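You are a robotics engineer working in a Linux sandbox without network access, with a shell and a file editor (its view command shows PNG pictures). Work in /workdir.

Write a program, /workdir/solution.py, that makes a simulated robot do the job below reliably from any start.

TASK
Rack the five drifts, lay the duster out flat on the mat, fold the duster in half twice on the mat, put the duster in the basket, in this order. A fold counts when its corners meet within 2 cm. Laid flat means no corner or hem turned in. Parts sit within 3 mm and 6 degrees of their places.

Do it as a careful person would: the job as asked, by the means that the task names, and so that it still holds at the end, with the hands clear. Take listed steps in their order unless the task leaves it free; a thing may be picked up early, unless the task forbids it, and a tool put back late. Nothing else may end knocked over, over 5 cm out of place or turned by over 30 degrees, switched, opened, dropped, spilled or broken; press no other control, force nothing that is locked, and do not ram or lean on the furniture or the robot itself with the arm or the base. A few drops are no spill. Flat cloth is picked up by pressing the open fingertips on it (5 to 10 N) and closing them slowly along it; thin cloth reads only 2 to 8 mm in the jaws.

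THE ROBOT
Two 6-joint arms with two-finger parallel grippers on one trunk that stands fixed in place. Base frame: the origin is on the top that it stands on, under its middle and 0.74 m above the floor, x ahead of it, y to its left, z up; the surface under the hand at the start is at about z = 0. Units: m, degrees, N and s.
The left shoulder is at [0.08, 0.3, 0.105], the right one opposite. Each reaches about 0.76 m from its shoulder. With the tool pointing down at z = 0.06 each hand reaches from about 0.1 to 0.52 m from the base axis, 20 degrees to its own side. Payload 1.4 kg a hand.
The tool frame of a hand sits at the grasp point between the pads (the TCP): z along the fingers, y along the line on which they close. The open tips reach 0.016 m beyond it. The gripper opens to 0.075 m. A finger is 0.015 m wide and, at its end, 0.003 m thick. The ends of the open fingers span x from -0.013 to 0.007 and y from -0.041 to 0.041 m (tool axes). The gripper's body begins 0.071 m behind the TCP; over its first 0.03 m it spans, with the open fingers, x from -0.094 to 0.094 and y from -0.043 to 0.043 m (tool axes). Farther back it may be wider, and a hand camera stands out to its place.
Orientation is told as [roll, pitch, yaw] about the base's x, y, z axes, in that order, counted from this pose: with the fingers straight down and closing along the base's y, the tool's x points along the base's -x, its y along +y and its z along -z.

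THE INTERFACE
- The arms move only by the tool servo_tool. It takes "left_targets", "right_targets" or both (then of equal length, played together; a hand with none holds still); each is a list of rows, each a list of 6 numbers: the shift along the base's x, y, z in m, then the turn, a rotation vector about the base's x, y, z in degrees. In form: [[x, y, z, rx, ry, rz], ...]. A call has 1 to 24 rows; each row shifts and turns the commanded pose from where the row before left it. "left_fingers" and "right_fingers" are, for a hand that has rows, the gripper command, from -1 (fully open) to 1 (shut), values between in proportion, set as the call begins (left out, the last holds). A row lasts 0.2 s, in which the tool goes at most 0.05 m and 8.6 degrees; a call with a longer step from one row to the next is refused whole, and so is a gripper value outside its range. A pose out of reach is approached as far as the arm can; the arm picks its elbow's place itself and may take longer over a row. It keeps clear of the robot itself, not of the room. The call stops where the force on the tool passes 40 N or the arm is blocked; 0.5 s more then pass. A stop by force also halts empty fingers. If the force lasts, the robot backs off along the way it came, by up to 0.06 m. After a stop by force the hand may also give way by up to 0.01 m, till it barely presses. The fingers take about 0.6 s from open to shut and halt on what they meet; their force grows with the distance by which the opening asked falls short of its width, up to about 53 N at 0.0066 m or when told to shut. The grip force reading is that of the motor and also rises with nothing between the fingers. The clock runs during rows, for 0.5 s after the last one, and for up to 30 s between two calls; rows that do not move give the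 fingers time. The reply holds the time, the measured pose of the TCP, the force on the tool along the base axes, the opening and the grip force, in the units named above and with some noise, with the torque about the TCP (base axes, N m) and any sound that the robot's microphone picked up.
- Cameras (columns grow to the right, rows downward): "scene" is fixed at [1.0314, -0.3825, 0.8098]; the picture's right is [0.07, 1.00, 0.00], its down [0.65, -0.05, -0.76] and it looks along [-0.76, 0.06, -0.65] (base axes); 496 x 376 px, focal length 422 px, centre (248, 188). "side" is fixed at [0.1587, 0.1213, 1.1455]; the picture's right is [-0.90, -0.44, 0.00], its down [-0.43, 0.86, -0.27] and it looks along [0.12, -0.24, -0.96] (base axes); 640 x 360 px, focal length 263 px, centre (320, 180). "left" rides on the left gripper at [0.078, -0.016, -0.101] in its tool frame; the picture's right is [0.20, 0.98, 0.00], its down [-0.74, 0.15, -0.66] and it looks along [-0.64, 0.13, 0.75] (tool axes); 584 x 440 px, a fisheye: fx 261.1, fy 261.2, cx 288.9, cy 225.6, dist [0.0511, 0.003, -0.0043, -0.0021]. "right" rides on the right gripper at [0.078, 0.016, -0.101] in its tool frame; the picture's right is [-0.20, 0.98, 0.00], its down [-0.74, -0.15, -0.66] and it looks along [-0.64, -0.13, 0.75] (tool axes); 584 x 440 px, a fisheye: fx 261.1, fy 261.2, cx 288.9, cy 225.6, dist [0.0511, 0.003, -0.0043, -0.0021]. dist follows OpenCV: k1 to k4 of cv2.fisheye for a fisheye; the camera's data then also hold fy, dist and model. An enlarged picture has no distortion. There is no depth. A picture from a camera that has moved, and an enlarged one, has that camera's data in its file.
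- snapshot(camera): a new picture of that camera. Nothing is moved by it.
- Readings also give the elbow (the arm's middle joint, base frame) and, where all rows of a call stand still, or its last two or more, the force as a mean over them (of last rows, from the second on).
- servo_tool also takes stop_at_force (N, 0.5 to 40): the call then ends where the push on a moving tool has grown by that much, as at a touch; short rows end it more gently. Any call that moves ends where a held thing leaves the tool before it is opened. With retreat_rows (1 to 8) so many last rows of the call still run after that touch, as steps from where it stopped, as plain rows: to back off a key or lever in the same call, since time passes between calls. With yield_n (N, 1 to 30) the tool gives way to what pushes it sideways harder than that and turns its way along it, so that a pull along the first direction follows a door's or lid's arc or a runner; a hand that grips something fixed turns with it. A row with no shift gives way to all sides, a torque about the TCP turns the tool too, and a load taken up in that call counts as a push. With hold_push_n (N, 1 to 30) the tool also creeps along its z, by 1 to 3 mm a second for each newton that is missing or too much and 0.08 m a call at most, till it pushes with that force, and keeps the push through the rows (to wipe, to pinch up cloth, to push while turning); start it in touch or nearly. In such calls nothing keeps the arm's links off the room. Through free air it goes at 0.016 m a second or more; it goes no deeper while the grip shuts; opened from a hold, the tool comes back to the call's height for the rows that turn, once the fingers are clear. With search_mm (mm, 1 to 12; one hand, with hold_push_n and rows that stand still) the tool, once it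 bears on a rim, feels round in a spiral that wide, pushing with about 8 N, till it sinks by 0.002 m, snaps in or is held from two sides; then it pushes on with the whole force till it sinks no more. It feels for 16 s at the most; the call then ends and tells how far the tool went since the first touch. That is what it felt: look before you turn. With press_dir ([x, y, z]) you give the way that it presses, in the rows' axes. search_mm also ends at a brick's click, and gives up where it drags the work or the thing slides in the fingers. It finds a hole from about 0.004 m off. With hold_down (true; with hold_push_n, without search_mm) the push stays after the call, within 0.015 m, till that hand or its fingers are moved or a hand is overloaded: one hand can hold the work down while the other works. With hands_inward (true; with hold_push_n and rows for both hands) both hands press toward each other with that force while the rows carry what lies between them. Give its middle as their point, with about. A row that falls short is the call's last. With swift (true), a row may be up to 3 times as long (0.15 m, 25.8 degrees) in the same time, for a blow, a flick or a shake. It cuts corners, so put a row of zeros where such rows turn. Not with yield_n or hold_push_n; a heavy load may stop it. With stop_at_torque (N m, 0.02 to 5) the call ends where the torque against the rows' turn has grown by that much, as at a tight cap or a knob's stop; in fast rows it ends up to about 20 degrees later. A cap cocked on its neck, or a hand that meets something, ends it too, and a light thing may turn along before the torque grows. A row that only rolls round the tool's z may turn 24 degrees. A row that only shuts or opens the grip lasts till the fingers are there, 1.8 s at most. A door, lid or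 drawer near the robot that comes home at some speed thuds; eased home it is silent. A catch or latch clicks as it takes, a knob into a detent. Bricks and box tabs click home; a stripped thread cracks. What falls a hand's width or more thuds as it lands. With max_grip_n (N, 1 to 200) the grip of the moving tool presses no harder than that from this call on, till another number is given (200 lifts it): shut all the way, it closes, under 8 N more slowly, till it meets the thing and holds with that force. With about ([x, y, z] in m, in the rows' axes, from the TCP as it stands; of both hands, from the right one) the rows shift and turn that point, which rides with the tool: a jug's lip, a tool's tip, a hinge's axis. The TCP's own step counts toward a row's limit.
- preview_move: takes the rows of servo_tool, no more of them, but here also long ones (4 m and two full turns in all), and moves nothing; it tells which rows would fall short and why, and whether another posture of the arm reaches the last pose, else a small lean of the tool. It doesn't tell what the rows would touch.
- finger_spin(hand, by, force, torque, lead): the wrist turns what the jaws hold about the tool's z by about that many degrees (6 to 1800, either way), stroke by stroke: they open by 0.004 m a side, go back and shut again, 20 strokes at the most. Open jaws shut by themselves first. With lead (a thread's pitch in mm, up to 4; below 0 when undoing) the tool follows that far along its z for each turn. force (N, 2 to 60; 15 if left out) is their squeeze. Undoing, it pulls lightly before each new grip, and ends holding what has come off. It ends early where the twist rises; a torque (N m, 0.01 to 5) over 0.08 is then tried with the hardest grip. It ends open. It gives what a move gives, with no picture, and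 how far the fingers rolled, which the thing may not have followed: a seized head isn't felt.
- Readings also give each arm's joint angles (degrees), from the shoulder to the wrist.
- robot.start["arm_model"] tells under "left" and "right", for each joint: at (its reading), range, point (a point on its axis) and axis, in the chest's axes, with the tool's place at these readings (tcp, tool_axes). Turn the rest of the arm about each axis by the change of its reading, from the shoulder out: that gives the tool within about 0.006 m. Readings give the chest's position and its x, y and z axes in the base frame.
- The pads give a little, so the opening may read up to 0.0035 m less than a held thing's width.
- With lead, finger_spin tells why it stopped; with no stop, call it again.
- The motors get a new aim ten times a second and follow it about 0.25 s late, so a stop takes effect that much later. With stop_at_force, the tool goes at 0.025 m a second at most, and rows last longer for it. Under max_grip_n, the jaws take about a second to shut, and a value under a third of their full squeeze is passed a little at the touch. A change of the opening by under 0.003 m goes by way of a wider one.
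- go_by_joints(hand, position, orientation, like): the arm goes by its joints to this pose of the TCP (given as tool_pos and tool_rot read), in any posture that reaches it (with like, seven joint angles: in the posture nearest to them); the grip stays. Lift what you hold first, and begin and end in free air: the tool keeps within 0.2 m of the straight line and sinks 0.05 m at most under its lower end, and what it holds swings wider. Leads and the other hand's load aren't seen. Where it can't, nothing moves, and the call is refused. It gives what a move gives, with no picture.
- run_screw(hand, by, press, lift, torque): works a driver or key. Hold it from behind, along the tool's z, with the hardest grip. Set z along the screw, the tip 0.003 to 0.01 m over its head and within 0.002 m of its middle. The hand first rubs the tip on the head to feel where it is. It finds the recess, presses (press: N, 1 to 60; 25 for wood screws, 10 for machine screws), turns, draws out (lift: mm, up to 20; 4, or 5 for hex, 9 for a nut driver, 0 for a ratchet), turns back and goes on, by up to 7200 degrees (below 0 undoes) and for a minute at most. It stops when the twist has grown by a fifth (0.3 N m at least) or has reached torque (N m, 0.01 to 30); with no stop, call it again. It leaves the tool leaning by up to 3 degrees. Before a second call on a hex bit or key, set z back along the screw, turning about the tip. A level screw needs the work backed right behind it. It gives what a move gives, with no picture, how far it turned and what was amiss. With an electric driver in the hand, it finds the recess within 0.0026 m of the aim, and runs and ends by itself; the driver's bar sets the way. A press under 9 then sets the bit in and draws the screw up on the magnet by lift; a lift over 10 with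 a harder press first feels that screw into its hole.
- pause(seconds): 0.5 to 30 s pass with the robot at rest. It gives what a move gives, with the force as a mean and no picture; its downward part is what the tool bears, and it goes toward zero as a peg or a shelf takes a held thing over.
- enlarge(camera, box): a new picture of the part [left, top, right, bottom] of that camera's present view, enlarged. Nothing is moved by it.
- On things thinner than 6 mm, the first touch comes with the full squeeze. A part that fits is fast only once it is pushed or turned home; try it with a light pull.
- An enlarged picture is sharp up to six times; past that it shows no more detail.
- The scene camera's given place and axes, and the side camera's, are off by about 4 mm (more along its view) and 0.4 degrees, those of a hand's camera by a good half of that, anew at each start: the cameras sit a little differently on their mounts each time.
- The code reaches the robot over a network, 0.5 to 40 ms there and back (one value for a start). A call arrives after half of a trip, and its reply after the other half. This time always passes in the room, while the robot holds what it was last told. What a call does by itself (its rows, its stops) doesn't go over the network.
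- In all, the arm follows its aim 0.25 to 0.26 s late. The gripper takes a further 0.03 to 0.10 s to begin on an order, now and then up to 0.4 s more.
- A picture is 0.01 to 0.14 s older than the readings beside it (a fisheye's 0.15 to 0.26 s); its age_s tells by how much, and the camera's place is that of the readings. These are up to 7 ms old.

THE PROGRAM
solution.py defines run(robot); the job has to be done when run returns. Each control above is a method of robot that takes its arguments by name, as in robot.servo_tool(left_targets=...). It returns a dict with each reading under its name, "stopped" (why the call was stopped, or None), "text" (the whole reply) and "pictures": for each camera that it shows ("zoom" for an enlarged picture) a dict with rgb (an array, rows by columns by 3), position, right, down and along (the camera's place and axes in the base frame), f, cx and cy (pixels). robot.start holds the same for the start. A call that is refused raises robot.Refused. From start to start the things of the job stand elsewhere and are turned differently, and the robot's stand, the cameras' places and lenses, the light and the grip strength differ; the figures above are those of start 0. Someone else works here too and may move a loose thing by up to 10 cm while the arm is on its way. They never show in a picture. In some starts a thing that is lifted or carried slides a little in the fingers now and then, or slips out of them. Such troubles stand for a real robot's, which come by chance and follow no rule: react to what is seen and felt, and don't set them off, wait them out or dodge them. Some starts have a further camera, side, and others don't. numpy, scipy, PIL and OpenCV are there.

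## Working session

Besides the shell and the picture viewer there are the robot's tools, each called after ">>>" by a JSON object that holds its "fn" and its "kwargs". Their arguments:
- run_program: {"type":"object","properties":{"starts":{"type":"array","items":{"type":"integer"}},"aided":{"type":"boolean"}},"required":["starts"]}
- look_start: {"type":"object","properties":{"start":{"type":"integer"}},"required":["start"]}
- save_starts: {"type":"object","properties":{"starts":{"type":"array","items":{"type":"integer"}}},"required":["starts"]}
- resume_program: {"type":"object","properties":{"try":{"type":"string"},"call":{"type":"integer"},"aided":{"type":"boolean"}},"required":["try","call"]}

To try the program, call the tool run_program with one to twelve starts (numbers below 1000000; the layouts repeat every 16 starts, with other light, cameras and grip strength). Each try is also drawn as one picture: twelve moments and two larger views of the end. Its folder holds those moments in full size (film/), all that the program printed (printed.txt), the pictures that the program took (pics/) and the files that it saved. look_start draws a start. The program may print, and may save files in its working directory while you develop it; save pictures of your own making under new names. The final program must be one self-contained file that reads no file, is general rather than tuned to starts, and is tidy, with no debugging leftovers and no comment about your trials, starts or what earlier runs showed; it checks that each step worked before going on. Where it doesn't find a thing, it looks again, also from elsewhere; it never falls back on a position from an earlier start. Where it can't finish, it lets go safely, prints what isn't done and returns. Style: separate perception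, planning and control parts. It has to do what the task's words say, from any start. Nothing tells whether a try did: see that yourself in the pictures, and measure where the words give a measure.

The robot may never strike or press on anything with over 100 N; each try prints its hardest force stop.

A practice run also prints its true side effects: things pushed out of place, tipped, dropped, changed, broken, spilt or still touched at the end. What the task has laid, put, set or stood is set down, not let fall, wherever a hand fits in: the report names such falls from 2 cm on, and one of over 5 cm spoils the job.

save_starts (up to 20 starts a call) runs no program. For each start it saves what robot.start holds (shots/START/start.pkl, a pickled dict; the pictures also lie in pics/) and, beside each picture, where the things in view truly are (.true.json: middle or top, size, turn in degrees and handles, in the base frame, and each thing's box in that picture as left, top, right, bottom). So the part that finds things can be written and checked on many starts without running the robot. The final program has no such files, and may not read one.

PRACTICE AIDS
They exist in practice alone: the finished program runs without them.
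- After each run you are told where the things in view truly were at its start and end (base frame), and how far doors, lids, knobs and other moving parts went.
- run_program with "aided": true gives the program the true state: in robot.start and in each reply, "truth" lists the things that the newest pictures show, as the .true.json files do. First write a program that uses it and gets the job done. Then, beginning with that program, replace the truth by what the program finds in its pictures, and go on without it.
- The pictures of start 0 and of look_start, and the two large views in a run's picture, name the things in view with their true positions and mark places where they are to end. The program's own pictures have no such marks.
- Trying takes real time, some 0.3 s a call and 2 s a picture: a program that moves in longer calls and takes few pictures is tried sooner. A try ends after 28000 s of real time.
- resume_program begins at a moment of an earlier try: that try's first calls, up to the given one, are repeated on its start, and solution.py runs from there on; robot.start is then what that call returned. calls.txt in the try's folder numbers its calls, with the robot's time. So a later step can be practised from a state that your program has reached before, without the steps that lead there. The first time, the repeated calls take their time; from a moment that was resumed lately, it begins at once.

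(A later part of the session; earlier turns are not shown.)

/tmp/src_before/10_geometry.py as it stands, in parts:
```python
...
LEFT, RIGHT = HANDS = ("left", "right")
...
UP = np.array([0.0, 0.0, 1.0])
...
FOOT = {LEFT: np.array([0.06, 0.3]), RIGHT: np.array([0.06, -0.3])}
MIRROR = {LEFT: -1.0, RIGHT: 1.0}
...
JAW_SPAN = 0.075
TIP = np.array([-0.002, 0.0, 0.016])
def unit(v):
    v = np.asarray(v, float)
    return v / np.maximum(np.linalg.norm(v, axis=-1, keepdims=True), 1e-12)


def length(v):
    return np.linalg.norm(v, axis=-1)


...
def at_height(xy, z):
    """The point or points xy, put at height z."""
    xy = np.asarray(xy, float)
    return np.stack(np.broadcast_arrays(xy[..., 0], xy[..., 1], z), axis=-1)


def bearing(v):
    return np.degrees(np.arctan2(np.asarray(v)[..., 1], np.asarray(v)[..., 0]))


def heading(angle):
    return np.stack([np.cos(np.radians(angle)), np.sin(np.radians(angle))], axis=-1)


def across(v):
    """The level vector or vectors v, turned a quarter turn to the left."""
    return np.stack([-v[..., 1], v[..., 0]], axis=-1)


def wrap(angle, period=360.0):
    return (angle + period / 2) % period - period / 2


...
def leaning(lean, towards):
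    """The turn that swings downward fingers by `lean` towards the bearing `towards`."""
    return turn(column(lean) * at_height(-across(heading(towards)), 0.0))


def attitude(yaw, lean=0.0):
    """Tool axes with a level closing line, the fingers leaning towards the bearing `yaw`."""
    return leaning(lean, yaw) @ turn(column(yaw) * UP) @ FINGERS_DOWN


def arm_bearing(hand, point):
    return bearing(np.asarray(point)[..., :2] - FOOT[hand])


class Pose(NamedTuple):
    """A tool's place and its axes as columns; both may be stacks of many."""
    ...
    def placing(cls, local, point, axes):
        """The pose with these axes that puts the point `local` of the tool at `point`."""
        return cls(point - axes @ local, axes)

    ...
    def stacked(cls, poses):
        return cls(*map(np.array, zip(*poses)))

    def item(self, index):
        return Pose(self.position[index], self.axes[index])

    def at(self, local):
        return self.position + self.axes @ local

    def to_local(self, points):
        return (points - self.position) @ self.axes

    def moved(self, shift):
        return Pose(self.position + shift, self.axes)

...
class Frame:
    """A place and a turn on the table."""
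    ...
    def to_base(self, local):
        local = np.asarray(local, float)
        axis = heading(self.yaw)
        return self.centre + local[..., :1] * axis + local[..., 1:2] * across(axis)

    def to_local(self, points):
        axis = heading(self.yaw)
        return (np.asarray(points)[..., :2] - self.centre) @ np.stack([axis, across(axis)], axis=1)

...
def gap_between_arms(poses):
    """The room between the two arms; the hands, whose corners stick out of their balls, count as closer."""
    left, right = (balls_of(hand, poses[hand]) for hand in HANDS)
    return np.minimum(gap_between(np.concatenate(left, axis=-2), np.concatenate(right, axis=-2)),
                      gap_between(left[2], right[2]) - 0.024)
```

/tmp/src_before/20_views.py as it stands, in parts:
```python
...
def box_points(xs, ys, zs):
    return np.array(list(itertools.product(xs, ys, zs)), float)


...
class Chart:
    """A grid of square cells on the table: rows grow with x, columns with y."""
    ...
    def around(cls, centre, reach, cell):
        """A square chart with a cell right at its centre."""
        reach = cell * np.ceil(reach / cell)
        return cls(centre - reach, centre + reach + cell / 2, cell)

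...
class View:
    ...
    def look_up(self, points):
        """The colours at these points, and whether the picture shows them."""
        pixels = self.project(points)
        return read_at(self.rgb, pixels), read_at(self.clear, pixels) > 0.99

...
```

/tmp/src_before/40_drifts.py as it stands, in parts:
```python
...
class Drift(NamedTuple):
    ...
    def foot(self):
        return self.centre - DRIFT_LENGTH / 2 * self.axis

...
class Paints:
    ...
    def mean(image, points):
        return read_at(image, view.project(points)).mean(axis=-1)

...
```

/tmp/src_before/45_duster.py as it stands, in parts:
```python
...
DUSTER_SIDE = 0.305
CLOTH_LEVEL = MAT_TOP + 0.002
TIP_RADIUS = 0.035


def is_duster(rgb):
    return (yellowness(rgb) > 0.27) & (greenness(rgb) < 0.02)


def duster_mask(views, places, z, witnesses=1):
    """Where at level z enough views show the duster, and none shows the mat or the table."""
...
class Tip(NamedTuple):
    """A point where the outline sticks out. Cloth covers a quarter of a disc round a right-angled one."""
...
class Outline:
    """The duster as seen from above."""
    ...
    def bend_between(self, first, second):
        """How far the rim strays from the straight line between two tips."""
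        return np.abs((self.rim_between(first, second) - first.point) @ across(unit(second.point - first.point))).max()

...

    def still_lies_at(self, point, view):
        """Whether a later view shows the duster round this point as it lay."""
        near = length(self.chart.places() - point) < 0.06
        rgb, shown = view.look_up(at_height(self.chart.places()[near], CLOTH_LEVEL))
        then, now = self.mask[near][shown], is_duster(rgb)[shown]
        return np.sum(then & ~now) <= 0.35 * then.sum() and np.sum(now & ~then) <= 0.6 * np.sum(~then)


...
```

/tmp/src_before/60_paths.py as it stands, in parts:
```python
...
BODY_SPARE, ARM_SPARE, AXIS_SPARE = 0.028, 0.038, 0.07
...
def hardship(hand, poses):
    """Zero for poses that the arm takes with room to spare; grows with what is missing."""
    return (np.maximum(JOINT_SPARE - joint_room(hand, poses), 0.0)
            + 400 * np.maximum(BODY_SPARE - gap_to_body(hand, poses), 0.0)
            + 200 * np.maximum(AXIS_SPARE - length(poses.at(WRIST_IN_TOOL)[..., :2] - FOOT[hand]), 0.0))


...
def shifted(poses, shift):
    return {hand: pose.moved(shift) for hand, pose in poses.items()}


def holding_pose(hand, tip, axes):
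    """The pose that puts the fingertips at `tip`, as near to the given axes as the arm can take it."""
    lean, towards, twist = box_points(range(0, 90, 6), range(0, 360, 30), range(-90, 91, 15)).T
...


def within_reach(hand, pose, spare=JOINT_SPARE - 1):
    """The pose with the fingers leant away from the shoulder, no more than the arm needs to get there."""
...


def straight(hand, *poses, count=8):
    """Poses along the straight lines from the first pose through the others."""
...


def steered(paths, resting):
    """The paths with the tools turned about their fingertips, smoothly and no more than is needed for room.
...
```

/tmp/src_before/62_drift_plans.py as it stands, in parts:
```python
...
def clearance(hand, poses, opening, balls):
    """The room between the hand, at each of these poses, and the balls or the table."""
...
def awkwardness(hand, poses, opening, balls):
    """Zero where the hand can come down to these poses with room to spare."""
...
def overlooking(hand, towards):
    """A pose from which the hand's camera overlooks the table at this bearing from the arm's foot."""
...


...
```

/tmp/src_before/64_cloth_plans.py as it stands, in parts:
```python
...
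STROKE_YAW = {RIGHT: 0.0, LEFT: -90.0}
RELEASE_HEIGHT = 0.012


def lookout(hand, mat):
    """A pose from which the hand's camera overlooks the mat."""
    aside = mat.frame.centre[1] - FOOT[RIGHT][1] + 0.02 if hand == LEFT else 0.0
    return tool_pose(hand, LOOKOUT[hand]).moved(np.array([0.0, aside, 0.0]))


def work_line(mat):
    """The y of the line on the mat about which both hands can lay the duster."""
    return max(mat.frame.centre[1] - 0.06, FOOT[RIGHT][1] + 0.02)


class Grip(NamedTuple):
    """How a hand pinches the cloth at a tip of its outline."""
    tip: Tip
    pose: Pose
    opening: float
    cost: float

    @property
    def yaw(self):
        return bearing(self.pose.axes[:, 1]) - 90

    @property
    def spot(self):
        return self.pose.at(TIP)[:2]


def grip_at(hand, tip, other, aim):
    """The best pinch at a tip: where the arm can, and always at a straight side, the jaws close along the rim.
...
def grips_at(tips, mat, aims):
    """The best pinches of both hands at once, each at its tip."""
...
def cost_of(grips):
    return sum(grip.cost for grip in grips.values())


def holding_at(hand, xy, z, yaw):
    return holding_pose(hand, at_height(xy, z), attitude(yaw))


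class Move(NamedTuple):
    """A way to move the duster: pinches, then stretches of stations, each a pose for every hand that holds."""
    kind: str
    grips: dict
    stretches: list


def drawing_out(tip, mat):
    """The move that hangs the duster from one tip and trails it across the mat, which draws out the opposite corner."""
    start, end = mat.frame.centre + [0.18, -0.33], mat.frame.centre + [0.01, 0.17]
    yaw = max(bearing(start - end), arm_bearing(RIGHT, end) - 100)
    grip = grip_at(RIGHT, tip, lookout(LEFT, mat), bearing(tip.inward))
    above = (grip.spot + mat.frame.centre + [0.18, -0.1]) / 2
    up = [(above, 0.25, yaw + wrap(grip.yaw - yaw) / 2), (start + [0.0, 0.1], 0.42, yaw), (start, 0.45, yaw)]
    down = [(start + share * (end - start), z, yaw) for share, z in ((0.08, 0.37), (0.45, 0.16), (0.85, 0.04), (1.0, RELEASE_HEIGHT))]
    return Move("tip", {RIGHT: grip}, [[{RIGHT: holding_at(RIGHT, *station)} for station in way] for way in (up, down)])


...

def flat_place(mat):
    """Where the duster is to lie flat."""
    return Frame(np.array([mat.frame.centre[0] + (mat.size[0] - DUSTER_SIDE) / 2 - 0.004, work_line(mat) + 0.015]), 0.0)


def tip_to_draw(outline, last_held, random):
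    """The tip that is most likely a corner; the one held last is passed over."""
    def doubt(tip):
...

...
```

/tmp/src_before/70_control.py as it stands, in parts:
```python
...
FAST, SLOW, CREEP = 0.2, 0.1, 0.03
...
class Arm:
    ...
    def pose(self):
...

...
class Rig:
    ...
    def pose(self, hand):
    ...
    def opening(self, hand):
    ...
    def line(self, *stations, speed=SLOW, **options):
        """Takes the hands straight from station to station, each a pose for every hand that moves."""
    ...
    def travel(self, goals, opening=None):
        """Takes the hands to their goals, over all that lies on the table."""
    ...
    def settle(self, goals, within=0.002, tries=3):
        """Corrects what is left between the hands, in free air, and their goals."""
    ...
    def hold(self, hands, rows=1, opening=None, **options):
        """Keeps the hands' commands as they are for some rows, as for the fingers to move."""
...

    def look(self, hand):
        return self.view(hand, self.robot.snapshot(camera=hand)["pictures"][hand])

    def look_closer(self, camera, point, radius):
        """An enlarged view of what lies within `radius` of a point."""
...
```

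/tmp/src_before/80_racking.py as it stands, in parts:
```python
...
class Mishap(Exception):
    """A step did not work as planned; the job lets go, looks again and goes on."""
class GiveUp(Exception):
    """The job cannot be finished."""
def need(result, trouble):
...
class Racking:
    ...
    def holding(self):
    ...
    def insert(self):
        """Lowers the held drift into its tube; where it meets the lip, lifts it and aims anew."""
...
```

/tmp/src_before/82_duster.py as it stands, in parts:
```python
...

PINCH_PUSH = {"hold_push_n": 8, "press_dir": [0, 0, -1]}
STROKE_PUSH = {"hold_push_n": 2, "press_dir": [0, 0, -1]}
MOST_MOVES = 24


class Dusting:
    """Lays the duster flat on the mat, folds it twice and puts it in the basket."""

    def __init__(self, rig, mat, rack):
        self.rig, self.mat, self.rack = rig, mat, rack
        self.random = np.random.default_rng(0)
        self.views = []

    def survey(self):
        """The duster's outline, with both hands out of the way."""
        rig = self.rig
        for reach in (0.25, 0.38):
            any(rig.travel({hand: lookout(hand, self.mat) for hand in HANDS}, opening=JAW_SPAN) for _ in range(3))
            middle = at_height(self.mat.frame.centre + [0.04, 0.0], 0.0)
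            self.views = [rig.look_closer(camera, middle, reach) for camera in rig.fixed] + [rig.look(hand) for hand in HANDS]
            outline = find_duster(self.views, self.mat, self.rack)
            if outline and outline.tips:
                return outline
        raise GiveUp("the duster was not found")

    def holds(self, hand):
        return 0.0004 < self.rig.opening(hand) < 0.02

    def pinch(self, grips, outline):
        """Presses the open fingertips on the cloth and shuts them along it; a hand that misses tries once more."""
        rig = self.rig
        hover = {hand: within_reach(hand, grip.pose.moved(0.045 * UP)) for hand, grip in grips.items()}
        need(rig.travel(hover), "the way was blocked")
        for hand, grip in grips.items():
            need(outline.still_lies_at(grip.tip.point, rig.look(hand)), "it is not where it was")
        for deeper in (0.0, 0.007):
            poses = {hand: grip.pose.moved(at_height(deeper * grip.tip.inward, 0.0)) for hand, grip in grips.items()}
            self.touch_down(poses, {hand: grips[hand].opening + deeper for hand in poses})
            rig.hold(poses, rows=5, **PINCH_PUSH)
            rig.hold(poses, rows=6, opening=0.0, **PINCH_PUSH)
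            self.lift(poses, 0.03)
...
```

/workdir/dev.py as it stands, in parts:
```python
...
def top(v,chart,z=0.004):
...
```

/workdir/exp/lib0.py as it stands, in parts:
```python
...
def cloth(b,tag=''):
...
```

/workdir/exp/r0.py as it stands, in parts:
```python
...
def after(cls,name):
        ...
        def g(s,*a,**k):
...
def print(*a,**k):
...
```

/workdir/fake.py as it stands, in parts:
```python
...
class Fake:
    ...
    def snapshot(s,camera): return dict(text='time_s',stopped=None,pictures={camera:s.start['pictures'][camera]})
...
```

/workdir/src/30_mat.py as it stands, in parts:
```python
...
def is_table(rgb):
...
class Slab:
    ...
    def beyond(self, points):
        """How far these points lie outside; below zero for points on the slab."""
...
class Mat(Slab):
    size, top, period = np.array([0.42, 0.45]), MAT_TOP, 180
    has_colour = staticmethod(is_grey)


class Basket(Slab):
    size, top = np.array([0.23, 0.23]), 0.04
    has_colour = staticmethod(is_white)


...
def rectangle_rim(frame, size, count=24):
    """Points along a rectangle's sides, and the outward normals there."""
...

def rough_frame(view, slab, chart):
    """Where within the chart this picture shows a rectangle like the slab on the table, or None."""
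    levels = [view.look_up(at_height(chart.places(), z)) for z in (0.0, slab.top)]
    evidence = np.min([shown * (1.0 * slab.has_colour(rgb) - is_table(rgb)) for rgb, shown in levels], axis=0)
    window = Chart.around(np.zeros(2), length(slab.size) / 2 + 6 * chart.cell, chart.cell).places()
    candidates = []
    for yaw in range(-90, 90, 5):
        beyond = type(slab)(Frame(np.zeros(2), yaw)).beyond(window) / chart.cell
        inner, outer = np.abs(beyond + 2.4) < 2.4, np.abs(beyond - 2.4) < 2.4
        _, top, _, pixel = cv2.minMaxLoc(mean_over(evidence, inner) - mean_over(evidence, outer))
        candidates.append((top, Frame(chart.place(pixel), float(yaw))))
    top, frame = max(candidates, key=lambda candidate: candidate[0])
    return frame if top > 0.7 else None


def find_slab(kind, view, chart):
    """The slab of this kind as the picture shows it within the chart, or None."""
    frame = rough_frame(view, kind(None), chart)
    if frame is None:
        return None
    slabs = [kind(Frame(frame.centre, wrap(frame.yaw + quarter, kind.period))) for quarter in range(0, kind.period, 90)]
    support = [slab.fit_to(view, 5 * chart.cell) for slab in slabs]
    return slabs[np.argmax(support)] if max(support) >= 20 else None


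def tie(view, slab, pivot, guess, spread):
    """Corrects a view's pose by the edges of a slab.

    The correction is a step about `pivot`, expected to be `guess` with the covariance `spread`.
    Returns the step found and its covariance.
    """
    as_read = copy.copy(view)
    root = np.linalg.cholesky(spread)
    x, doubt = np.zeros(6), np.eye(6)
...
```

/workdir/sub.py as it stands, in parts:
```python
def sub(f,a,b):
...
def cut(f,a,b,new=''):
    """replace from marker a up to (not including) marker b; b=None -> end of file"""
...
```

```bash
cd /workdir && python3 - <<'E'
from sub import *
sub('src/30_mat.py','''def rough_frame(view, slab, chart):
    """Where within the chart this picture shows a rectangle like the slab on the table, or None."""
    levels = [view.look_up(at_height(chart.places(), z)) for z in (0.0, slab.top)]
    evidence = np.min([shown * (1.0 * slab.has_colour(rgb) - is_table(rgb)) for rgb, shown in levels], axis=0)
''','''def rough_frame(views, slab, chart):
    """Where within the chart these pictures show a rectangle like the slab on the table, or None."""
    sights = [view.look_up(at_height(chart.places(), z)) for view in views for z in (0.0, slab.top)]
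    bare = np.any([shown & is_table(rgb) for rgb, shown in sights], axis=0)
    evidence = np.where(bare, -1.0, np.any([shown & slab.has_colour(rgb) for rgb, shown in sights], axis=0))
''')
sub('src/30_mat.py','rough_frame(view, kind(None), chart)','rough_frame([view], kind(None), chart)')
sub('src/30_mat.py','''def tie(view''','''def find_basket(views, mat):
    frame = rough_frame(views, Basket(None), Chart.around(mat.frame.centre + [0.04, 0.42], 0.3, 0.004))
    return frame and Basket(frame)


def tie(view''')
sub('src/30_mat.py','''    has_colour = staticmethod(is_grey)
''','''    has_colour = staticmethod(is_grey)

    @property
    def table_rim(self):
        """The x at which the table ends."""
        return self.frame.centre[0] + self.size[0] / 2 + 0.04
''')

cut('src/45_duster.py','    def still_lies_at',None,'''    def sides(self):
        """The width and the length of the smallest rectangle round the outline."""
        return np.sort(cv2.minAreaRect((1000 * self.rim).astype(np.float32))[1]) / 1000

    def tip_towards(self, outward):
        index = np.argmax(self.rim @ heading(outward))
        return min(self.tips, key=lambda tip: abs(wrap(tip.rim_index - index, len(self.rim))))

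    def neck(self, outward):
        """Where the corner that points to this bearing is just narrow enough to lie between the open jaws."""
        corner = Frame(self.rim[np.argmax(self.rim @ heading(outward))], outward)
        cells = corner.to_local(self.cells[length(self.cells - corner.centre) < 0.075])
        for depth in np.arange(0.038, 0.012, -0.002):
            row = cells[np.abs(cells[:, 0] + depth) < 0.002, 1]
            if len(row) and np.ptp(row) < NECK_WIDTH:
                break
        return Frame(corner.to_base([-depth, (row.min(initial=0) + row.max(initial=0)) / 2]), outward)


def cloth_chart(mat):
    return Chart(mat.frame.centre - [0.27, 0.36], mat.frame.centre + [0.27, 0.62], 0.0015)


def find_duster(views, mat, rack):
    """The duster's outline in these views, or None."""
    chart = cloth_chart(mat)
    places = chart.places()
    mask = duster_mask(views, places, CLOTH_LEVEL)
    for z in (0.012, 0.02):
        mask |= duster_mask(views, places, z, witnesses=3)
    mask &= (rack.beyond(places) > 0.012) & (places[..., 0] < mat.table_rim)
    mask = ndimage.binary_opening(ndimage.binary_fill_holes(ndimage.binary_closing(mask, iterations=2)))
    labels, count = ndimage.label(mask)
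    sizes = np.bincount(labels[mask], minlength=1)
    return Outline(chart, labels == sizes.argmax()) if sizes.max() * chart.cell ** 2 > 0.004 else None


def has_moved(before, after, mat):
    """Whether the duster has left one place for another between two views of a fixed camera."""
    places = at_height(cloth_chart(mat).places()[::2, ::2], CLOTH_LEVEL)
    (then, shown_then), (now, shown_now) = before.look_up(places), after.look_up(places)
    change = (shown_then & shown_now) * (1 * is_duster(now) - is_duster(then))
    return all(ndimage.binary_erosion(change == sign).sum() > 25 for sign in (-1, 1))


def cloth_left_at(neck, views):
    """Whether the views show cloth on the mat where this neck was."""
    places = neck.to_base(Chart(np.array([-0.015, -0.025]), np.array([0.01, 0.025]), 0.0015).places())
    return duster_mask(views, places, CLOTH_LEVEL).mean() > 0.3


def is_spread(outline):
    """Whether the outline is a full square with sharp corners and straight hems."""
    corners = [tip for tip in outline.tips if tip.cover < 0.33]
    if len(corners) != 4:
        return False
    points = np.array([tip.point for tip in corners])
    return (length(points - np.roll(points, 1, axis=0)).min() > 0.285 and length(points[:2] - points[2:]).min() > 0.405
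            and max(map(outline.bend_between, corners, corners[1:] + corners[:1])) < 0.015)


def is_halved(outline):
    width, long_side = outline.sides()
    return width < 0.185 and 0.28 < long_side < 0.34 and outline.area > 0.4


def is_quartered(outline):
    return outline.sides()[1] < 0.19 and outline.area > 0.19
''')
sub('src/45_duster.py','TIP_RADIUS = 0.035','TIP_RADIUS = 0.035\nNECK_WIDTH = 0.06')

cut('src/64_cloth_plans.py','def work_line','class Grip','''def flat_place(mat):
    """Where the duster is to lie flat: at the mat's far edge, ahead of the right arm's foot."""
    play = (mat.size - DUSTER_SIDE) / 2 - [0.004, 0.012]
    return np.clip(FOOT[RIGHT] + [1.0, 0.035], mat.frame.centre - play, mat.frame.centre + play)


''')
sub('src/64_cloth_plans.py','''def holding_at(hand, xy, z, yaw):
    return holding_pose(hand, at_height(xy, z), attitude(yaw))''','''def holding_at(hand, xy, z, yaw, lean=0.0, towards=0.0):
    return holding_pose(hand, at_height(xy, z), leaning(lean, towards) @ attitude(yaw))''')
cut('src/64_cloth_plans.py','def drawing_out',None,'''def tip_to_draw(outline, passed_over, mat, basket, random):
    """The tip that is most likely a corner and can be pinched, unless it is near the point to be passed over."""
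    def doubt(tip):
        hindered = (max(0.16 - length(tip.point - FOOT[RIGHT]), 0.0) + max(tip.point[0] - mat.table_rim + 0.03, 0.0)
                    + max(0.045 - abs(basket.beyond(tip.point + 0.022 * tip.inward)), 0.0))
        return (tip.cover - 0.5 * length(tip.point - outline.middle) + 0.02 * random.normal()
                + 0.3 * (length(tip.point - passed_over) < 0.08) + 10 * hindered)

    return min([*outline.tips, Tip(outline.middle, unit(FOOT[RIGHT] - outline.middle))], key=doubt)


def drawing_out(tip, mat):
    """The move that hangs the duster from one tip and trails it across the mat, which draws out the opposite corner."""
    start, end = mat.frame.centre + [0.15, -0.33], mat.frame.centre + [0.01, 0.17]
    yaw = max(bearing(start - end), arm_bearing(RIGHT, end) - 100)
    grip = grip_at(RIGHT, tip, lookout(LEFT, mat), bearing(tip.inward))
    above = (grip.spot + mat.frame.centre + [0.15, -0.1]) / 2
    up = [(above, 0.25, yaw + wrap(grip.yaw - yaw) / 2), (start + [0.0, 0.1], 0.42, yaw), (start, 0.45, yaw)]
    down = [(start + share * (end - start), z, yaw) for share, z in ((0.08, 0.37), (0.45, 0.16), (0.85, 0.04), (1.0, RELEASE_HEIGHT))]
    return Move("tip", {RIGHT: grip}, [[{RIGHT: holding_at(RIGHT, *station)} for station in way] for way in (up, down)])


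def swivel_for(left, right):
    """The turn that brings two points side by side before the robot."""
    return wrap(90 - bearing(left - right))


def laying(kind, grips, span, mat):
    """The move that hangs the duster between both hands and trails it onto the mat along the course of its kind."""
    left, right = grips[LEFT].spot, grips[RIGHT].spot
    swivel, middle, apart = swivel_for(left, right), (left + right) / 2, length(left - right)

    def station(centre, z, lean=0.0, share=1.0):
        half = heading(90 - (1 - share) * swivel) * min(span, apart + share * (span - apart)) / 2
        return {hand: holding_at(hand, centre - MIRROR[hand] * half, z, grip.yaw + share * swivel, lean) for hand, grip in grips.items()}

    top, *rest = np.array(COURSES[kind]) + np.append(flat_place(mat), [0, 0])
    up = [station(middle + share * (top[:2] - middle), rise * top[2], 0.0, share) for share, rise in ((0.2, 0.45), (0.6, 0.85), (1.0, 1.0))]
    return Move(kind, grips, [up, [station(point[:2], *point[2:]) for point in rest]])


def best_grips(pairs, mat):
    """The best pinches at one of these pairs of tips, each given as left, right and an extra cost; or None."""
    options = []
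    for left, right, extra in pairs:
        swivel = swivel_for(left.point, right.point)
        if abs(swivel) < 70 and max(left.point[0], right.point[0]) < mat.table_rim - 0.01:
            grips = grips_at({LEFT: left, RIGHT: right}, mat, {LEFT: -60 - swivel, RIGHT: -30 - swivel})
            if cost_of(grips) < 250:
                options.append((cost_of(grips) + extra, grips))
    return min(options, key=lambda option: option[0], default=(0, None))[1]


def span_of(grips):
    return length(grips[LEFT].spot - grips[RIGHT].spot)


def laying_by_diagonal(outline, mat):
    """The move that lays the duster as a triangle, held by two opposite corners, or None."""
    grips = best_grips([(left, right, 0) for left, right in itertools.permutations(outline.tips, 2)
                        if length(left.point - right.point) > 0.365 and max(left.cover, right.cover) < 0.36], mat)
    return grips and laying("diagonal", grips, min(span_of(grips) + 0.015, 0.385), mat)


def laying_by_edge(outline, mat):
    """The move that opens a triangle, held by one of its ends and by the upper layer at its apex, or None."""
    def upper_layer(tip, other):
        return tip._replace(point=tip.point + 0.011 * (tip.cover > other.cover) * tip.inward)

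    pairs = []
    for left, right in itertools.permutations(outline.tips, 2):
        bend, misfit = outline.bend_between(left, right), length(left.point - right.point) - DUSTER_SIDE
        if -0.05 < misfit < 0.025 and max(left.cover, right.cover) < 0.34 and bend < 0.025:
            pairs.append((upper_layer(left, right), upper_layer(right, left), 4000 * bend + 2000 * abs(misfit)))
    grips = best_grips(pairs, mat)
    return grips and laying("edge", grips, min(span_of(grips) + 0.003, 0.265), mat)


def laying_over_rim(outline, mat):
    """The move that takes an open duster by its near corners and leaves them hanging over the table's rim, or None."""
    left, right = outline.tip_towards(135), outline.tip_towards(-135)
    grips = best_grips([(left, right, 0)], mat) if 0.2 < length(left.point - right.point) < 0.33 else None
    return grips and laying("rim", grips, min(span_of(grips) + 0.003, 0.272), mat)


def pressing(spots):
    """The poses in which these hands press their shut fingertips on the cloth, each at its spot."""
    return {hand: holding_at(hand, spot, CLOTH_LEVEL, STROKE_YAW[hand]) for hand, spot in spots.items()}


def stroke_spots(left, right):
    """Where the hands press on a duster whose near corners are at these points."""
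    along = unit(left - right)
    return {hand: corner - 0.045 * across(along) + 0.025 * MIRROR[hand] * along for hand, corner in zip(HANDS, (left, right))}


def first_fold(outline, mat):
    """The move that lifts a flat duster by the middles of two sides and lays the halves that hang down on each other."""
    corners = outline.corners()
    right, left = corners[:2].mean(axis=0), corners[2:].mean(axis=0)
    grips = grips_at({LEFT: Tip(left, unit(right - left)), RIGHT: Tip(right, unit(left - right))}, mat, {LEFT: -90, RIGHT: -90})
    return laying("fold", grips, span_of(grips), mat)


def rim_balls(basket):
    return np.insert(at_height(rectangle_rim(basket.frame, basket.size, 12)[0], basket.top - 0.01), 3, 0.015, axis=1)


def at_neck(neck):
    """The pose in which the right hand's fingertips stand on the mat at both sides of a neck."""
    return within_reach(RIGHT, Pose.placing(TIP, at_height(neck.centre, CLOTH_LEVEL), attitude(neck.yaw)))


def making_way(xy, right, basket):
    """The pose in which the left hand goes on holding the crease at xy and leaves most room for the right hand."""
    lean, towards, yaw = box_points(range(35, 61, 5), range(-70, 1, 10), range(-120, -89, 10)).T
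    options = Pose.placing(TIP, at_height(xy, 0.022), leaning(lean, towards) @ attitude(yaw, 0 * yaw))
    cost = (awkwardness(LEFT, options, 0.0, rim_balls(basket)) + 0.5 * (lean - yaw)
            - 5000 * np.minimum(gap_between_arms({LEFT: options, RIGHT: right}), ARM_SPARE + 0.006))
    return options.item(cost.argmin())


def holding_end(right, apart, z):
    """The station in which the hands hold the end of the halved duster, with the left one at `apart` from the right one."""
    towards = bearing(-apart)
    return {LEFT: holding_at(LEFT, right + apart, z, towards - 90, 35, towards),
            RIGHT: holding_at(RIGHT, right, z, towards + 50, 15, towards + 180)}


def trailing_end(left, right, mat):
    """Stretches that hang the halved duster by the end held at these points, and trail its other end over the mat."""
    span, start = length(left - right) - 0.006, flat_place(mat) + TRAIL_START
    swivel = wrap(TRAIL_BEARING - 90 - bearing(left - right))

    def station(xy, z, share=1.0):
        return holding_end(xy, span * heading(TRAIL_BEARING - 90 - (1 - share) * swivel), z)

    return [[station(right + way * (start - right), z, share) for way, z, share in ((0.2, 0.14, 0.4), (0.6, 0.27, 0.8), (1, 0.305, 1))],
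            [station(start + way * heading(TRAIL_BEARING), z) for way, z in ((0.015, 0.27), (0.135, 0.2), (0.275, 0.14))]]


def doubling_back(neck, span):
    """Stations that bring the held end back over the trailed end, whose open corner has this neck."""
    apart = span * heading(TRAIL_BEARING - 84)
    return [holding_end(neck.centre + way * heading(TRAIL_BEARING), apart, z) for way, z in ((0.125, 0.125), (0.055, 0.09), (0.012, 0.04), (0.008, 0.022))]


def stowing(neck, basket):
    """Stations that draw the folded duster, held at this neck, over the basket's rim and along a diagonal of it."""
    outward = 115 + wrap(basket.frame.yaw + 45 - 115, 90)
    along = [(-0.2, 0.11), (-0.1, 0.11), (0.0, 0.085), (0.07, 0.05), (0.088, 0.022)]
    first = neck.centre + 0.07 * heading(neck.yaw + 45)
    return ([{RIGHT: holding_at(RIGHT, first, 0.08, neck.yaw + 40)}]
            + [{RIGHT: holding_at(RIGHT, basket.frame.centre + way * heading(outward), z, outward)} for way, z in along])
''')
sub('src/64_cloth_plans.py','''RELEASE_HEIGHT = 0.012
''','''RELEASE_HEIGHT = 0.012
# For the point midway between the hands: x and y from the flat duster's place, z, and the fingers' forward lean.
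COURSES = {
    "diagonal": [(0.176, -0.01, 0.245, 0), (0.146, -0.01, 0.2, 0), (0.066, -0.01, 0.15, 0), (-0.054, -0.01, 0.05, 0), (-0.104, -0.01, RELEASE_HEIGHT, 0)],
    "edge": [(-0.084, -0.01, 0.31, 0), (-0.064, -0.01, 0.28, 0), (0.04, 0.0, 0.21, 0), (0.16, 0.01, 0.07, 0), (0.2, 0.01, 0.015, 0)],
    "rim": [(-0.064, -0.01, 0.32, 0), (-0.044, -0.01, 0.295, 0), (0.086, 0.0, 0.225, 0), (0.226, 0.015, 0.07, 0), (0.266, 0.02, 0.015, 0)],
    "fold": [(0.18, 0.0, 0.15, 0), (0.165, 0.0, 0.125, 10), (0.1, 0.0, 0.09, 20), (0.02, 0.0, 0.04, 30), (-0.005, 0.0, RELEASE_HEIGHT, 30)],
}
TRAIL_START, TRAIL_BEARING = np.array([0.21, 0.05]), -155.0
''')

cut('src/82_duster.py','PINCH_PUSH =',None,'''PINCH_PUSH = {"hold_push_n": 8, "press_dir": [0, 0, -1]}
STROKE_PUSH = {"hold_push_n": 5, "press_dir": [0, 0, -1]}
CARRY = 0.14
MOST_ATTEMPTS, MOST_MOVES = 8, 24


class Dusting:
    """Lays the duster flat on the mat, folds it twice and puts it in the basket."""

    def __init__(self, rig, mat, rack):
        self.rig, self.mat, self.rack = rig, mat, rack
        self.random = np.random.default_rng(0)
        self.views, self.basket = [], None
        self.holding = set()

    def run(self):
        for _ in range(MOST_ATTEMPTS):
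            try:
                self.stow(self.fold_again(self.fold(self.flatten())))
                return
            except Mishap as mishap:
                print(f"The duster: {mishap}.")
                self.let_go()
        raise GiveUp("the duster would not stay folded")

    # ---------------------------------------------------------------- looking

    def glance(self, reach=0.25):
        """The duster's outline as the cameras show it from where they are, or None."""
        middle = at_height(self.mat.frame.centre + [0.04, reach - 0.25], 0.0)
        self.views = [self.rig.look_closer(camera, middle, reach) for camera in self.rig.fixed] + list(map(self.rig.look, HANDS))
        return find_duster(self.views, self.mat, self.rack)

    def survey(self):
        """Finds the basket and the duster's outline, with both hands out of the way."""
        rig = self.rig
        for right, reach in ((lookout(RIGHT, self.mat), 0.25), (overlooking(RIGHT, 45), 0.42), (overlooking(RIGHT, -30), 0.42)):
            any(rig.travel({LEFT: lookout(LEFT, self.mat), RIGHT: right}, opening=JAW_SPAN) for _ in range(3))
            outline = self.glance(reach)
            self.basket = find_basket(self.views + list(map(rig.look, rig.fixed)), self.mat)
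            if self.basket and outline and outline.tips and (reach > 0.25 or self.mat.beyond(outline.middle) < 0):
                return outline
        raise GiveUp("the duster was not found" if self.basket else "the basket was not found")

    def check_unmoved(self, outline):
        view = self.rig.look_closer(next(iter(self.rig.fixed)), at_height(outline.middle, 0.0), 0.28)
        need(not has_moved(self.views[0], view, self.mat), "it is not where it was")

    # ---------------------------------------------------------------- handling

    def holds(self, hand):
        return 0.0004 < self.rig.opening(hand) < 0.02

    def hover_over(self, poses, opening):
        need(self.rig.travel({hand: within_reach(hand, pose.moved(0.045 * UP)) for hand, pose in poses.items()}, opening), "the way was blocked")
        for hand in poses:
            self.rig.look(hand)

    def touch_down(self, poses, opening=None):
        self.rig.line(shifted(poses, 0.015 * UP), opening=opening)
        self.rig.settle(shifted(poses, 0.013 * UP), within=0.003, tries=2)
        need(self.rig.line(shifted(poses, -0.004 * UP), speed=CREEP, free=False), "the hand did not get down to it")

    def shut_on_cloth(self, hands):
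        """Presses the open fingertips down and shuts them along the cloth."""
        self.rig.hold(hands, rows=5, **PINCH_PUSH)
        self.rig.hold(hands, rows=6, opening=0.0, **PINCH_PUSH)
        self.holding.update(hands)
        self.lift(hands, 0.025, opening=0.0)

    def lift(self, hands, height, opening=None):
        goals = {hand: self.rig.pose(hand).moved(height * UP) for hand in hands}
        self.rig.line(goals, opening=opening)
        self.rig.settle(goals, within=0.012, tries=2)

    def pinch(self, grips, outline):
        """Takes hold of the cloth; a hand that misses tries once more, a little farther in."""
        self.hover_over({hand: grip.pose for hand, grip in grips.items()}, JAW_SPAN)
        self.check_unmoved(outline)
        for deeper in (0.0, 0.007):
            poses = {hand: grip.pose.moved(at_height(deeper * grip.tip.inward, 0.0)) for hand, grip in grips.items()}
            self.touch_down(poses, {hand: grips[hand].opening + deeper for hand in poses})
            self.shut_on_cloth(poses)
            grips = {hand: grip for hand, grip in grips.items() if not self.holds(hand)}
            if not grips:
                return
        raise Mishap("the fingers missed it")

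    def carry(self, *stretches):
        for stations in stretches:
            need(self.rig.line(*stations, speed=CARRY, opening=0.0), "the move was cut short")
            need(all(map(self.holds, self.holding)), "it slipped out of the fingers")

    def release(self, hands):
        """Opens the fingers just above the cloth and draws them back."""
        rig = self.rig
        poses = {hand: rig.pose(hand) for hand in hands}
        rig.hold(poses, rows=2, opening={hand: min(0.05, 0.016 / (abs(pose.axes[2, 1]) + 1e-3)) for hand, pose in poses.items()})
        back = {hand: pose.moved(0.01 * UP - 0.025 * pose.axes[:, 2]) for hand, pose in poses.items()}
        rig.line(back, shifted(back, 0.03 * UP), speed=2 * CREEP)
        self.holding -= set(poses)

    def let_go(self):
        """Lowers whatever the hands still hold onto the mat and opens them."""
        rig = self.rig
        self.holding = set(filter(self.holds, self.holding))
        tips = {hand: rig.pose(hand).at(TIP) for hand in self.holding}
        if not tips:
            return
        middle = np.mean(list(tips.values()), axis=0)
        if middle[2] > 0.07:
            for hand in set(HANDS) - self.holding:
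                rig.travel({hand: lookout(hand, self.mat)}, opening=JAW_SPAN)
            shift = at_height(flat_place(self.mat) + [0.03, 0.03] - middle[:2], 0.0)
            rig.line({hand: rig.pose(hand).moved(shift) for hand in tips})
        for z, speed in ((0.05, SLOW), (0.025, CREEP)):
            rig.line({hand: set_lower(hand, rig.pose(hand), z) for hand in tips}, speed=speed)
        self.release(tips)

    def stroke(self, starts, ends):
        """Presses shut fingertips on the cloth and draws it along the mat, each hand from its start to its end."""
        rig, poses = self.rig, pressing(starts)
        self.hover_over(poses, 0.01)
        self.touch_down(poses)
        rig.hold(poses, rows=3, **STROKE_PUSH)
        for overshoot in (0.0, 1.0):
            tips = {hand: rig.pose(hand).at(TIP) for hand in poses}
            aims = pressing({hand: end + overshoot * np.clip(end - tips[hand][:2], -0.03, 0.03) for hand, end in ends.items()})
            rig.line({hand: aim.moved((tips[hand][2] - CLOTH_LEVEL) * UP) for hand, aim in aims.items()},
                     speed=2 * CREEP, free=False, **STROKE_PUSH)
        self.lift(poses, 0.05)

    def gather(self, neck, back):
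        """Shuts the right hand round all the corners that lie at a neck, and round those that it holds already.

        To see that none is left, it lifts them and draws them back towards this bearing. Returns the neck that it took.
        """
        rig = self.rig
        for _ in range(3):
            poses = {RIGHT: at_neck(neck)}
            if RIGHT in self.holding:
                rig.line(shifted(poses, 0.04 * UP), shifted(poses, 0.018 * UP))
                rig.look(RIGHT)
                rig.settle(shifted(poses, 0.015 * UP), within=0.003, tries=2)
            self.touch_down(poses, JAW_SPAN)
            self.shut_on_cloth(poses)
            need(self.holds(RIGHT), "the fingers missed its corners")
            self.carry([shifted(poses, at_height(0.055 * heading(back), 0.06))])
            outline = self.glance()
            if not cloth_left_at(neck, self.views):
                return neck
            neck = need(outline, "it was lost from sight").neck(neck.yaw)
        raise Mishap("a corner would not come along")

    # ---------------------------------------------------------------- the steps

    def next_move(self, outline, last, passed_over):
        """A tip is drawn out, two opposite corners make a triangle, an edge opens it, and the table's rim smooths it."""
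        move = None
        if last != "failed":
            if outline.area > (0.6 if last in ("edge", "rim") else 0.8):
                move = laying_over_rim(outline, self.mat) or laying_by_edge(outline, self.mat)
            move = move or (laying_by_edge if last == "diagonal" else laying_by_diagonal)(outline, self.mat)
        return move or drawing_out(tip_to_draw(outline, passed_over, self.mat, self.basket, self.random), self.mat)

    def draw_back(self):
        """Draws a duster that hangs over the table's rim back to its place on the mat."""
        outline = self.survey()
        left, right = outline.tip_towards(135).point, outline.tip_towards(-135).point
        need(0.22 < length(left - right) < 0.34 and abs(swivel_for(left, right)) < 30, "its near hem is out of shape")
        hem, half = flat_place(self.mat) - [DUSTER_SIDE / 2, 0.0], np.array([0.0, length(left - right) / 2 + 0.003])
        self.stroke(stroke_spots(left, right), stroke_spots(hem + half, hem - half))

    def flatten(self):
        """Moves the duster until it lies flat on the mat. Returns its outline."""
        last, passed_over, failures = None, np.full(2, np.inf), 0
        for _ in range(MOST_MOVES):
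            outline = self.survey()
            if is_spread(outline) and self.mat.beyond(outline.rim).max() < 0.015:
                return outline
            move = self.next_move(outline, "failed" if failures > 1 else last, passed_over)
            try:
                self.pinch(move.grips, outline)
                self.carry(*move.stretches)
                self.release(move.grips)
                last, passed_over = move.kind, self.rig.pose(RIGHT).at(TIP)[:2]
                if move.kind == "rim":
                    self.draw_back()
                failures = 0
            except Mishap as mishap:
                print(f"The duster: {mishap}.")
                self.let_go()
                passed_over, failures = move.grips[RIGHT].spot, failures + 1
        raise GiveUp("the duster would not lie flat")

    def fold(self, flat):
        """Folds the flat duster in half. The left hand keeps hold of the crease. Returns the outline."""
        move = first_fold(flat, self.mat)
        self.pinch(move.grips, flat)
        self.carry(*move.stretches)
        self.release([RIGHT])
        self.rig.travel({RIGHT: lookout(RIGHT, self.mat)}, opening=JAW_SPAN)
        outline = self.glance()
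        need(outline and is_halved(outline), "the first fold is not true")
        return outline

    def fold_again(self, halved):
        """Hangs the halved duster by one end, trails the other one and brings the two together. Returns the outline."""
        rig, neck = self.rig, halved.neck(45.0)
        aside = {LEFT: making_way(rig.pose(LEFT).at(TIP), at_neck(neck), self.basket)}
        self.carry([aside])
        rig.settle(aside, within=0.004)
        self.hover_over({RIGHT: at_neck(neck)}, JAW_SPAN)
        self.gather(need(self.glance(), "it was lost from sight").neck(45.0), -90.0)
        left, right = (rig.pose(hand).at(TIP)[:2] for hand in HANDS)
        span = length(left - neck.centre) - 0.006
        self.carry(*trailing_end(left, right, span, self.mat))
        neck = need(self.glance(), "it was lost from sight").neck(TRAIL_BEARING + 135)
        self.carry(doubling_back(neck, span))
        self.release([LEFT])
        rig.travel({LEFT: lookout(LEFT, self.mat)}, opening=JAW_SPAN)
        place = {RIGHT: at_neck(self.gather(neck, neck.yaw + 180))}
        self.carry([shifted(place, 0.03 * UP), shifted(place, 0.01 * UP)])
        self.release([RIGHT])
        outline = self.survey()
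        need(is_quartered(outline), "the second fold is not true")
        return outline

    def stow(self, quartered):
        """Takes the folded duster by its four corners and lays it in the basket."""
        neck = quartered.neck(TRAIL_BEARING + 135)
        self.hover_over({RIGHT: at_neck(neck)}, JAW_SPAN)
        self.carry(stowing(self.gather(neck, neck.yaw + 180), self.basket))
        self.release([RIGHT])
        outline = self.survey()
        need(is_quartered(outline) and self.basket.beyond(outline.rim).max() < 0, "it does not lie folded in the basket")
''')
sub('src/64_cloth_plans.py','''def trailing_end(left, right, mat):''','def trailing_end(left, right, span, mat):')
sub('src/64_cloth_plans.py','''    span, start = length(left - right) - 0.006, flat_place(mat) + TRAIL_START
    swivel = wrap(TRAIL_BEARING - 90 - bearing(left - right))''','''    start, swivel = flat_place(mat) + TRAIL_START, wrap(TRAIL_BEARING - 90 - bearing(left - right))''')
sub('src/64_cloth_plans.py','''class Move(''','''def set_lower(hand, pose, z):
    """The pose that has the fingertips no higher than z, and the hand upright enough to keep off the table."""
    lean = np.degrees(np.arccos(np.clip(-pose.axes[2, 2], -1, 1)))
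    return holding_pose(hand, np.minimum(pose.at(TIP), [np.inf, np.inf, z]), leaning(min(30 - lean, 0), bearing(pose.axes[:, 2])) @ pose.axes)


class Move(''')
sub('src/70_control.py','''    def look(self, hand):
        return self.view(hand, self.robot.snapshot(camera=hand)["pictures"][hand])''','''    def look(self, camera):
        return self.view(camera, self.robot.snapshot(camera=camera)["pictures"][camera])''')
E
python3 - <<'E'
from dev import *
def play(now,stretches,basket):
    for stations in stretches:
        paths=steered({h:straight(h,now[h],*(s[h] for s in stations),count=2+6//len(stations)) for h in stations[0]},now)
        st={h:Pose.stacked(p) for h,p in paths.items()}
        print('  gap',gap_between_arms({**now,**st}).min().round(3),[(h,'lean',np.degrees(np.arccos(-p.axes[:,2,2]))[2::3].round(),'hard',hardship(h,p).max().round(1),'clear',clearance(h,p,0.0,rim_balls(basket)).min().round(3)) for h,p in st.items()])
        now={**now,**{h:p[-1] for h,p in paths.items()}}
    return now
for my,b,yaw in ((-0.3,(0.21,0.075),82),(-0.2,(0.302,0.218),92),(-0.3,(0.285,0.118),52)):
    mat=Mat(Frame(np.array([0.22,my]),0.0)); B=Basket(Frame(np.array(b),yaw)); ch=cloth_chart(mat); print(flat_place(mat))
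    o=Outline(ch,np.abs(ch.places()-flat_place(mat)).max(axis=-1)<0.1525)
    m=first_fold(o,mat); print([(g.cost.round(),g.yaw.round()) for g in m.grips.values()])
    now=play({h:g.pose.moved(0.025*UP) for h,g in m.grips.items()},m.stretches,B)
    l=now[LEFT].at(TIP); neck=Frame(l[:2]+[0.112,0.012],45.0)
    a=making_way(l,at_neck(neck),B); print('aside',gap_between_arms({LEFT:a,RIGHT:at_neck(neck)}),bearing(a.axes[:,2]))
    now=play({LEFT:now[LEFT],RIGHT:lookout(RIGHT,mat)},[[{LEFT:a}]],B); now[RIGHT]=at_neck(neck)
    now=play(now,[[{RIGHT:at_neck(neck).moved(np.array([0,-0.055,0.06]))}]],B)
    now=play(now,trailing_end(l[:2],now[RIGHT].at(TIP)[:2],0.107,mat),B)
    neck=Frame(flat_place(mat)+TRAIL_START+0.11*heading(TRAIL_BEARING),-20.0); print(neck)
    now=play(now,[doubling_back(neck,0.107)],B); now[LEFT]=lookout(LEFT,mat)
    now=play(now,[stowing(neck,B)],B)
E
```

```text
[ 0.2735 -0.265 ]
[(np.float64(10.0), np.float64(-90.0)), (np.float64(14.0), np.float64(-90.0))]
  gap 0.038 [('left', 'lean', array([17., 25., 33., 42.]), 'hard', np.float64(0.0), 'clear', np.float64(0.049)), ('right', 'lean', array([ 4.,  3.,  7., 12.]), 'hard', np.float64(0.0), 'clear', np.float64(0.049))]
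  gap 0.038 [('left', 'lean', array([38., 35., 31., 31.]), 'hard', np.float64(0.0), 'clear', np.float64(0.02)), ('right', 'lean', array([10., 20., 32., 32.]), 'hard', np.float64(0.0), 'clear', np.float64(0.02))]
aside 0.04119922099083983 -40.0
  gap 0.082 [('left', 'lean', array([42., 53.]), 'hard', np.float64(0.0), 'clear', np.float64(0.007))]
  gap 0.046 [('right', 'lean', array([0., 0.]), 'hard', np.float64(0.0), 'clear', np.float64(0.022))]
  gap 0.038 [('left', 'lean', array([45., 42., 46., 54.]), 'hard', np.float64(0.0), 'clear', np.float64(0.021)), ('right', 'lean', array([15., 29., 42., 47.]), 'hard', np.float64(0.0), 'clear', np.float64(0.093))]
  gap 0.037 [('left', 'lean', array([49., 44., 43., 56.]), 'hard', np.float64(0.0), 'clear', np.float64(0.12)), ('right', 'lean', array([42., 33., 25., 17.]), 'hard', np.float64(0.3), 'clear', np.float64(0.149))]
Frame(centre=array([ 0.3838, -0.2615]), yaw=-20.0)
  gap 0.038 [('left', 'lean', array([42., 38., 37., 37.]), 'hard', np.float64(0.0), 'clear', np.float64(0.022)), ('right', 'lean', array([14., 17., 17., 17.]), 'hard', np.float64(0.7), 'clear', np.float64(0.03))]
  gap 0.035 [('right', 'lean', array([ 6., 11., 29., 26.,  6., 13.]), 'hard', np.float64(1.0), 'clear', np.float64(0.02))]
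[ 0.2735 -0.2605]
[(np.float64(10.0), np.float64(-90.0)), (np.float64(14.0), np.float64(-90.0))]
  gap 0.038 [('left', 'lean', array([17., 25., 33., 42.]), 'hard', np.float64(0.0), 'clear', np.float64(0.049)), ('right', 'lean', array([ 4.,  3.,  7., 12.]), 'hard', np.float64(0.0), 'clear', np.float64(0.049))]
  gap 0.038 [('left', 'lean', array([37., 35., 31., 32.]), 'hard', np.float64(0.0), 'clear', np.float64(0.02)), ('right', 'lean', array([10., 21., 32., 33.]), 'hard', np.float64(0.0), 'clear', np.float64(0.02))]
aside 0.04375524256235224 -49.99999999999999
  gap 0.087 [('left', 'lean', array([42., 53.]), 'hard', np.float64(0.0), 'clear', np.float64(0.012))]
  gap 0.052 [('right', 'lean', array([0., 0.]), 'hard', np.float64(0.0), 'clear', np.float64(0.022))]
  gap 0.038 [('left', 'lean', array([44., 42., 46., 54.]), 'hard', np.float64(0.0), 'clear', np.float64(0.05)), ('right', 'lean', array([15., 29., 42., 47.]), 'hard', np.float64(0.0), 'clear', np.float64(0.093))]
  gap 0.037 [('left', 'lean', array([49., 42., 42., 57.]), 'hard', np.float64(0.0), 'clear', np.float64(0.131)), ('right', 'lean', array([42., 33., 23.,  9.]), 'hard', np.float64(0.8), 'clear', np.float64(0.149))]
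Frame(centre=array([ 0.3838, -0.257 ]), yaw=-20.0)
  gap 0.038 [('left', 'lean', array([41., 38., 37., 37.]), 'hard', np.float64(0.0), 'clear', np.float64(0.03)), ('right', 'lean', array([15., 17., 17., 17.]), 'hard', np.float64(0.7), 'clear', np.float64(0.03))]
  gap 0.035 [('right', 'lean', array([ 6., 25., 40., 36., 32., 37.]), 'hard', np.float64(0.0), 'clear', np.float64(0.022))]
[ 0.2735 -0.265 ]
[(np.float64(10.0), np.float64(-90.0)), (np.float64(14.0), np.float64(-90.0))]
  gap 0.038 [('left', 'lean', array([17., 25., 33., 42.]), 'hard', np.float64(0.0), 'clear', np.float64(0.049)), ('right', 'lean', array([ 4.,  3.,  7., 12.]), 'hard', np.float64(0.0), 'clear', np.float64(0.049))]
  gap 0.038 [('left', 'lean', array([38., 35., 31., 31.]), 'hard', np.float64(0.0), 'clear', np.float64(0.02)), ('right', 'lean', array([10., 20., 32., 32.]), 'hard', np.float64(0.0), 'clear', np.float64(0.02))]
aside 0.03870395976012055 -29.999999999999996
  gap 0.079 [('left', 'lean', array([40., 49.]), 'hard', np.float64(0.0), 'clear', np.float64(0.008))]
  gap 0.044 [('right', 'lean', array([0., 0.]), 'hard', np.float64(0.0), 'clear', np.float64(0.022))]
  gap 0.038 [('left', 'lean', array([43., 42., 46., 54.]), 'hard', np.float64(0.0), 'clear', np.float64(0.044)), ('right', 'lean', array([15., 29., 42., 47.]), 'hard', np.float64(0.0), 'clear', np.float64(0.093))]
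  gap 0.037 [('left', 'lean', array([49., 44., 43., 56.]), 'hard', np.float64(0.0), 'clear', np.float64(0.135)), ('right', 'lean', array([42., 33., 25., 17.]), 'hard', np.float64(0.3), 'clear', np.float64(0.149))]
Frame(centre=array([ 0.3838, -0.2615]), yaw=-20.0)
  gap 0.038 [('left', 'lean', array([42., 38., 37., 37.]), 'hard', np.float64(0.0), 'clear', np.float64(0.03)), ('right', 'lean', array([14., 17., 17., 17.]), 'hard', np.float64(0.7), 'clear', np.float64(0.03))]
  gap 0.037 [('right', 'lean', array([10., 18., 46., 35., 30., 27.]), 'hard', np.float64(0.0), 'clear', np.float64(0.017))]
```

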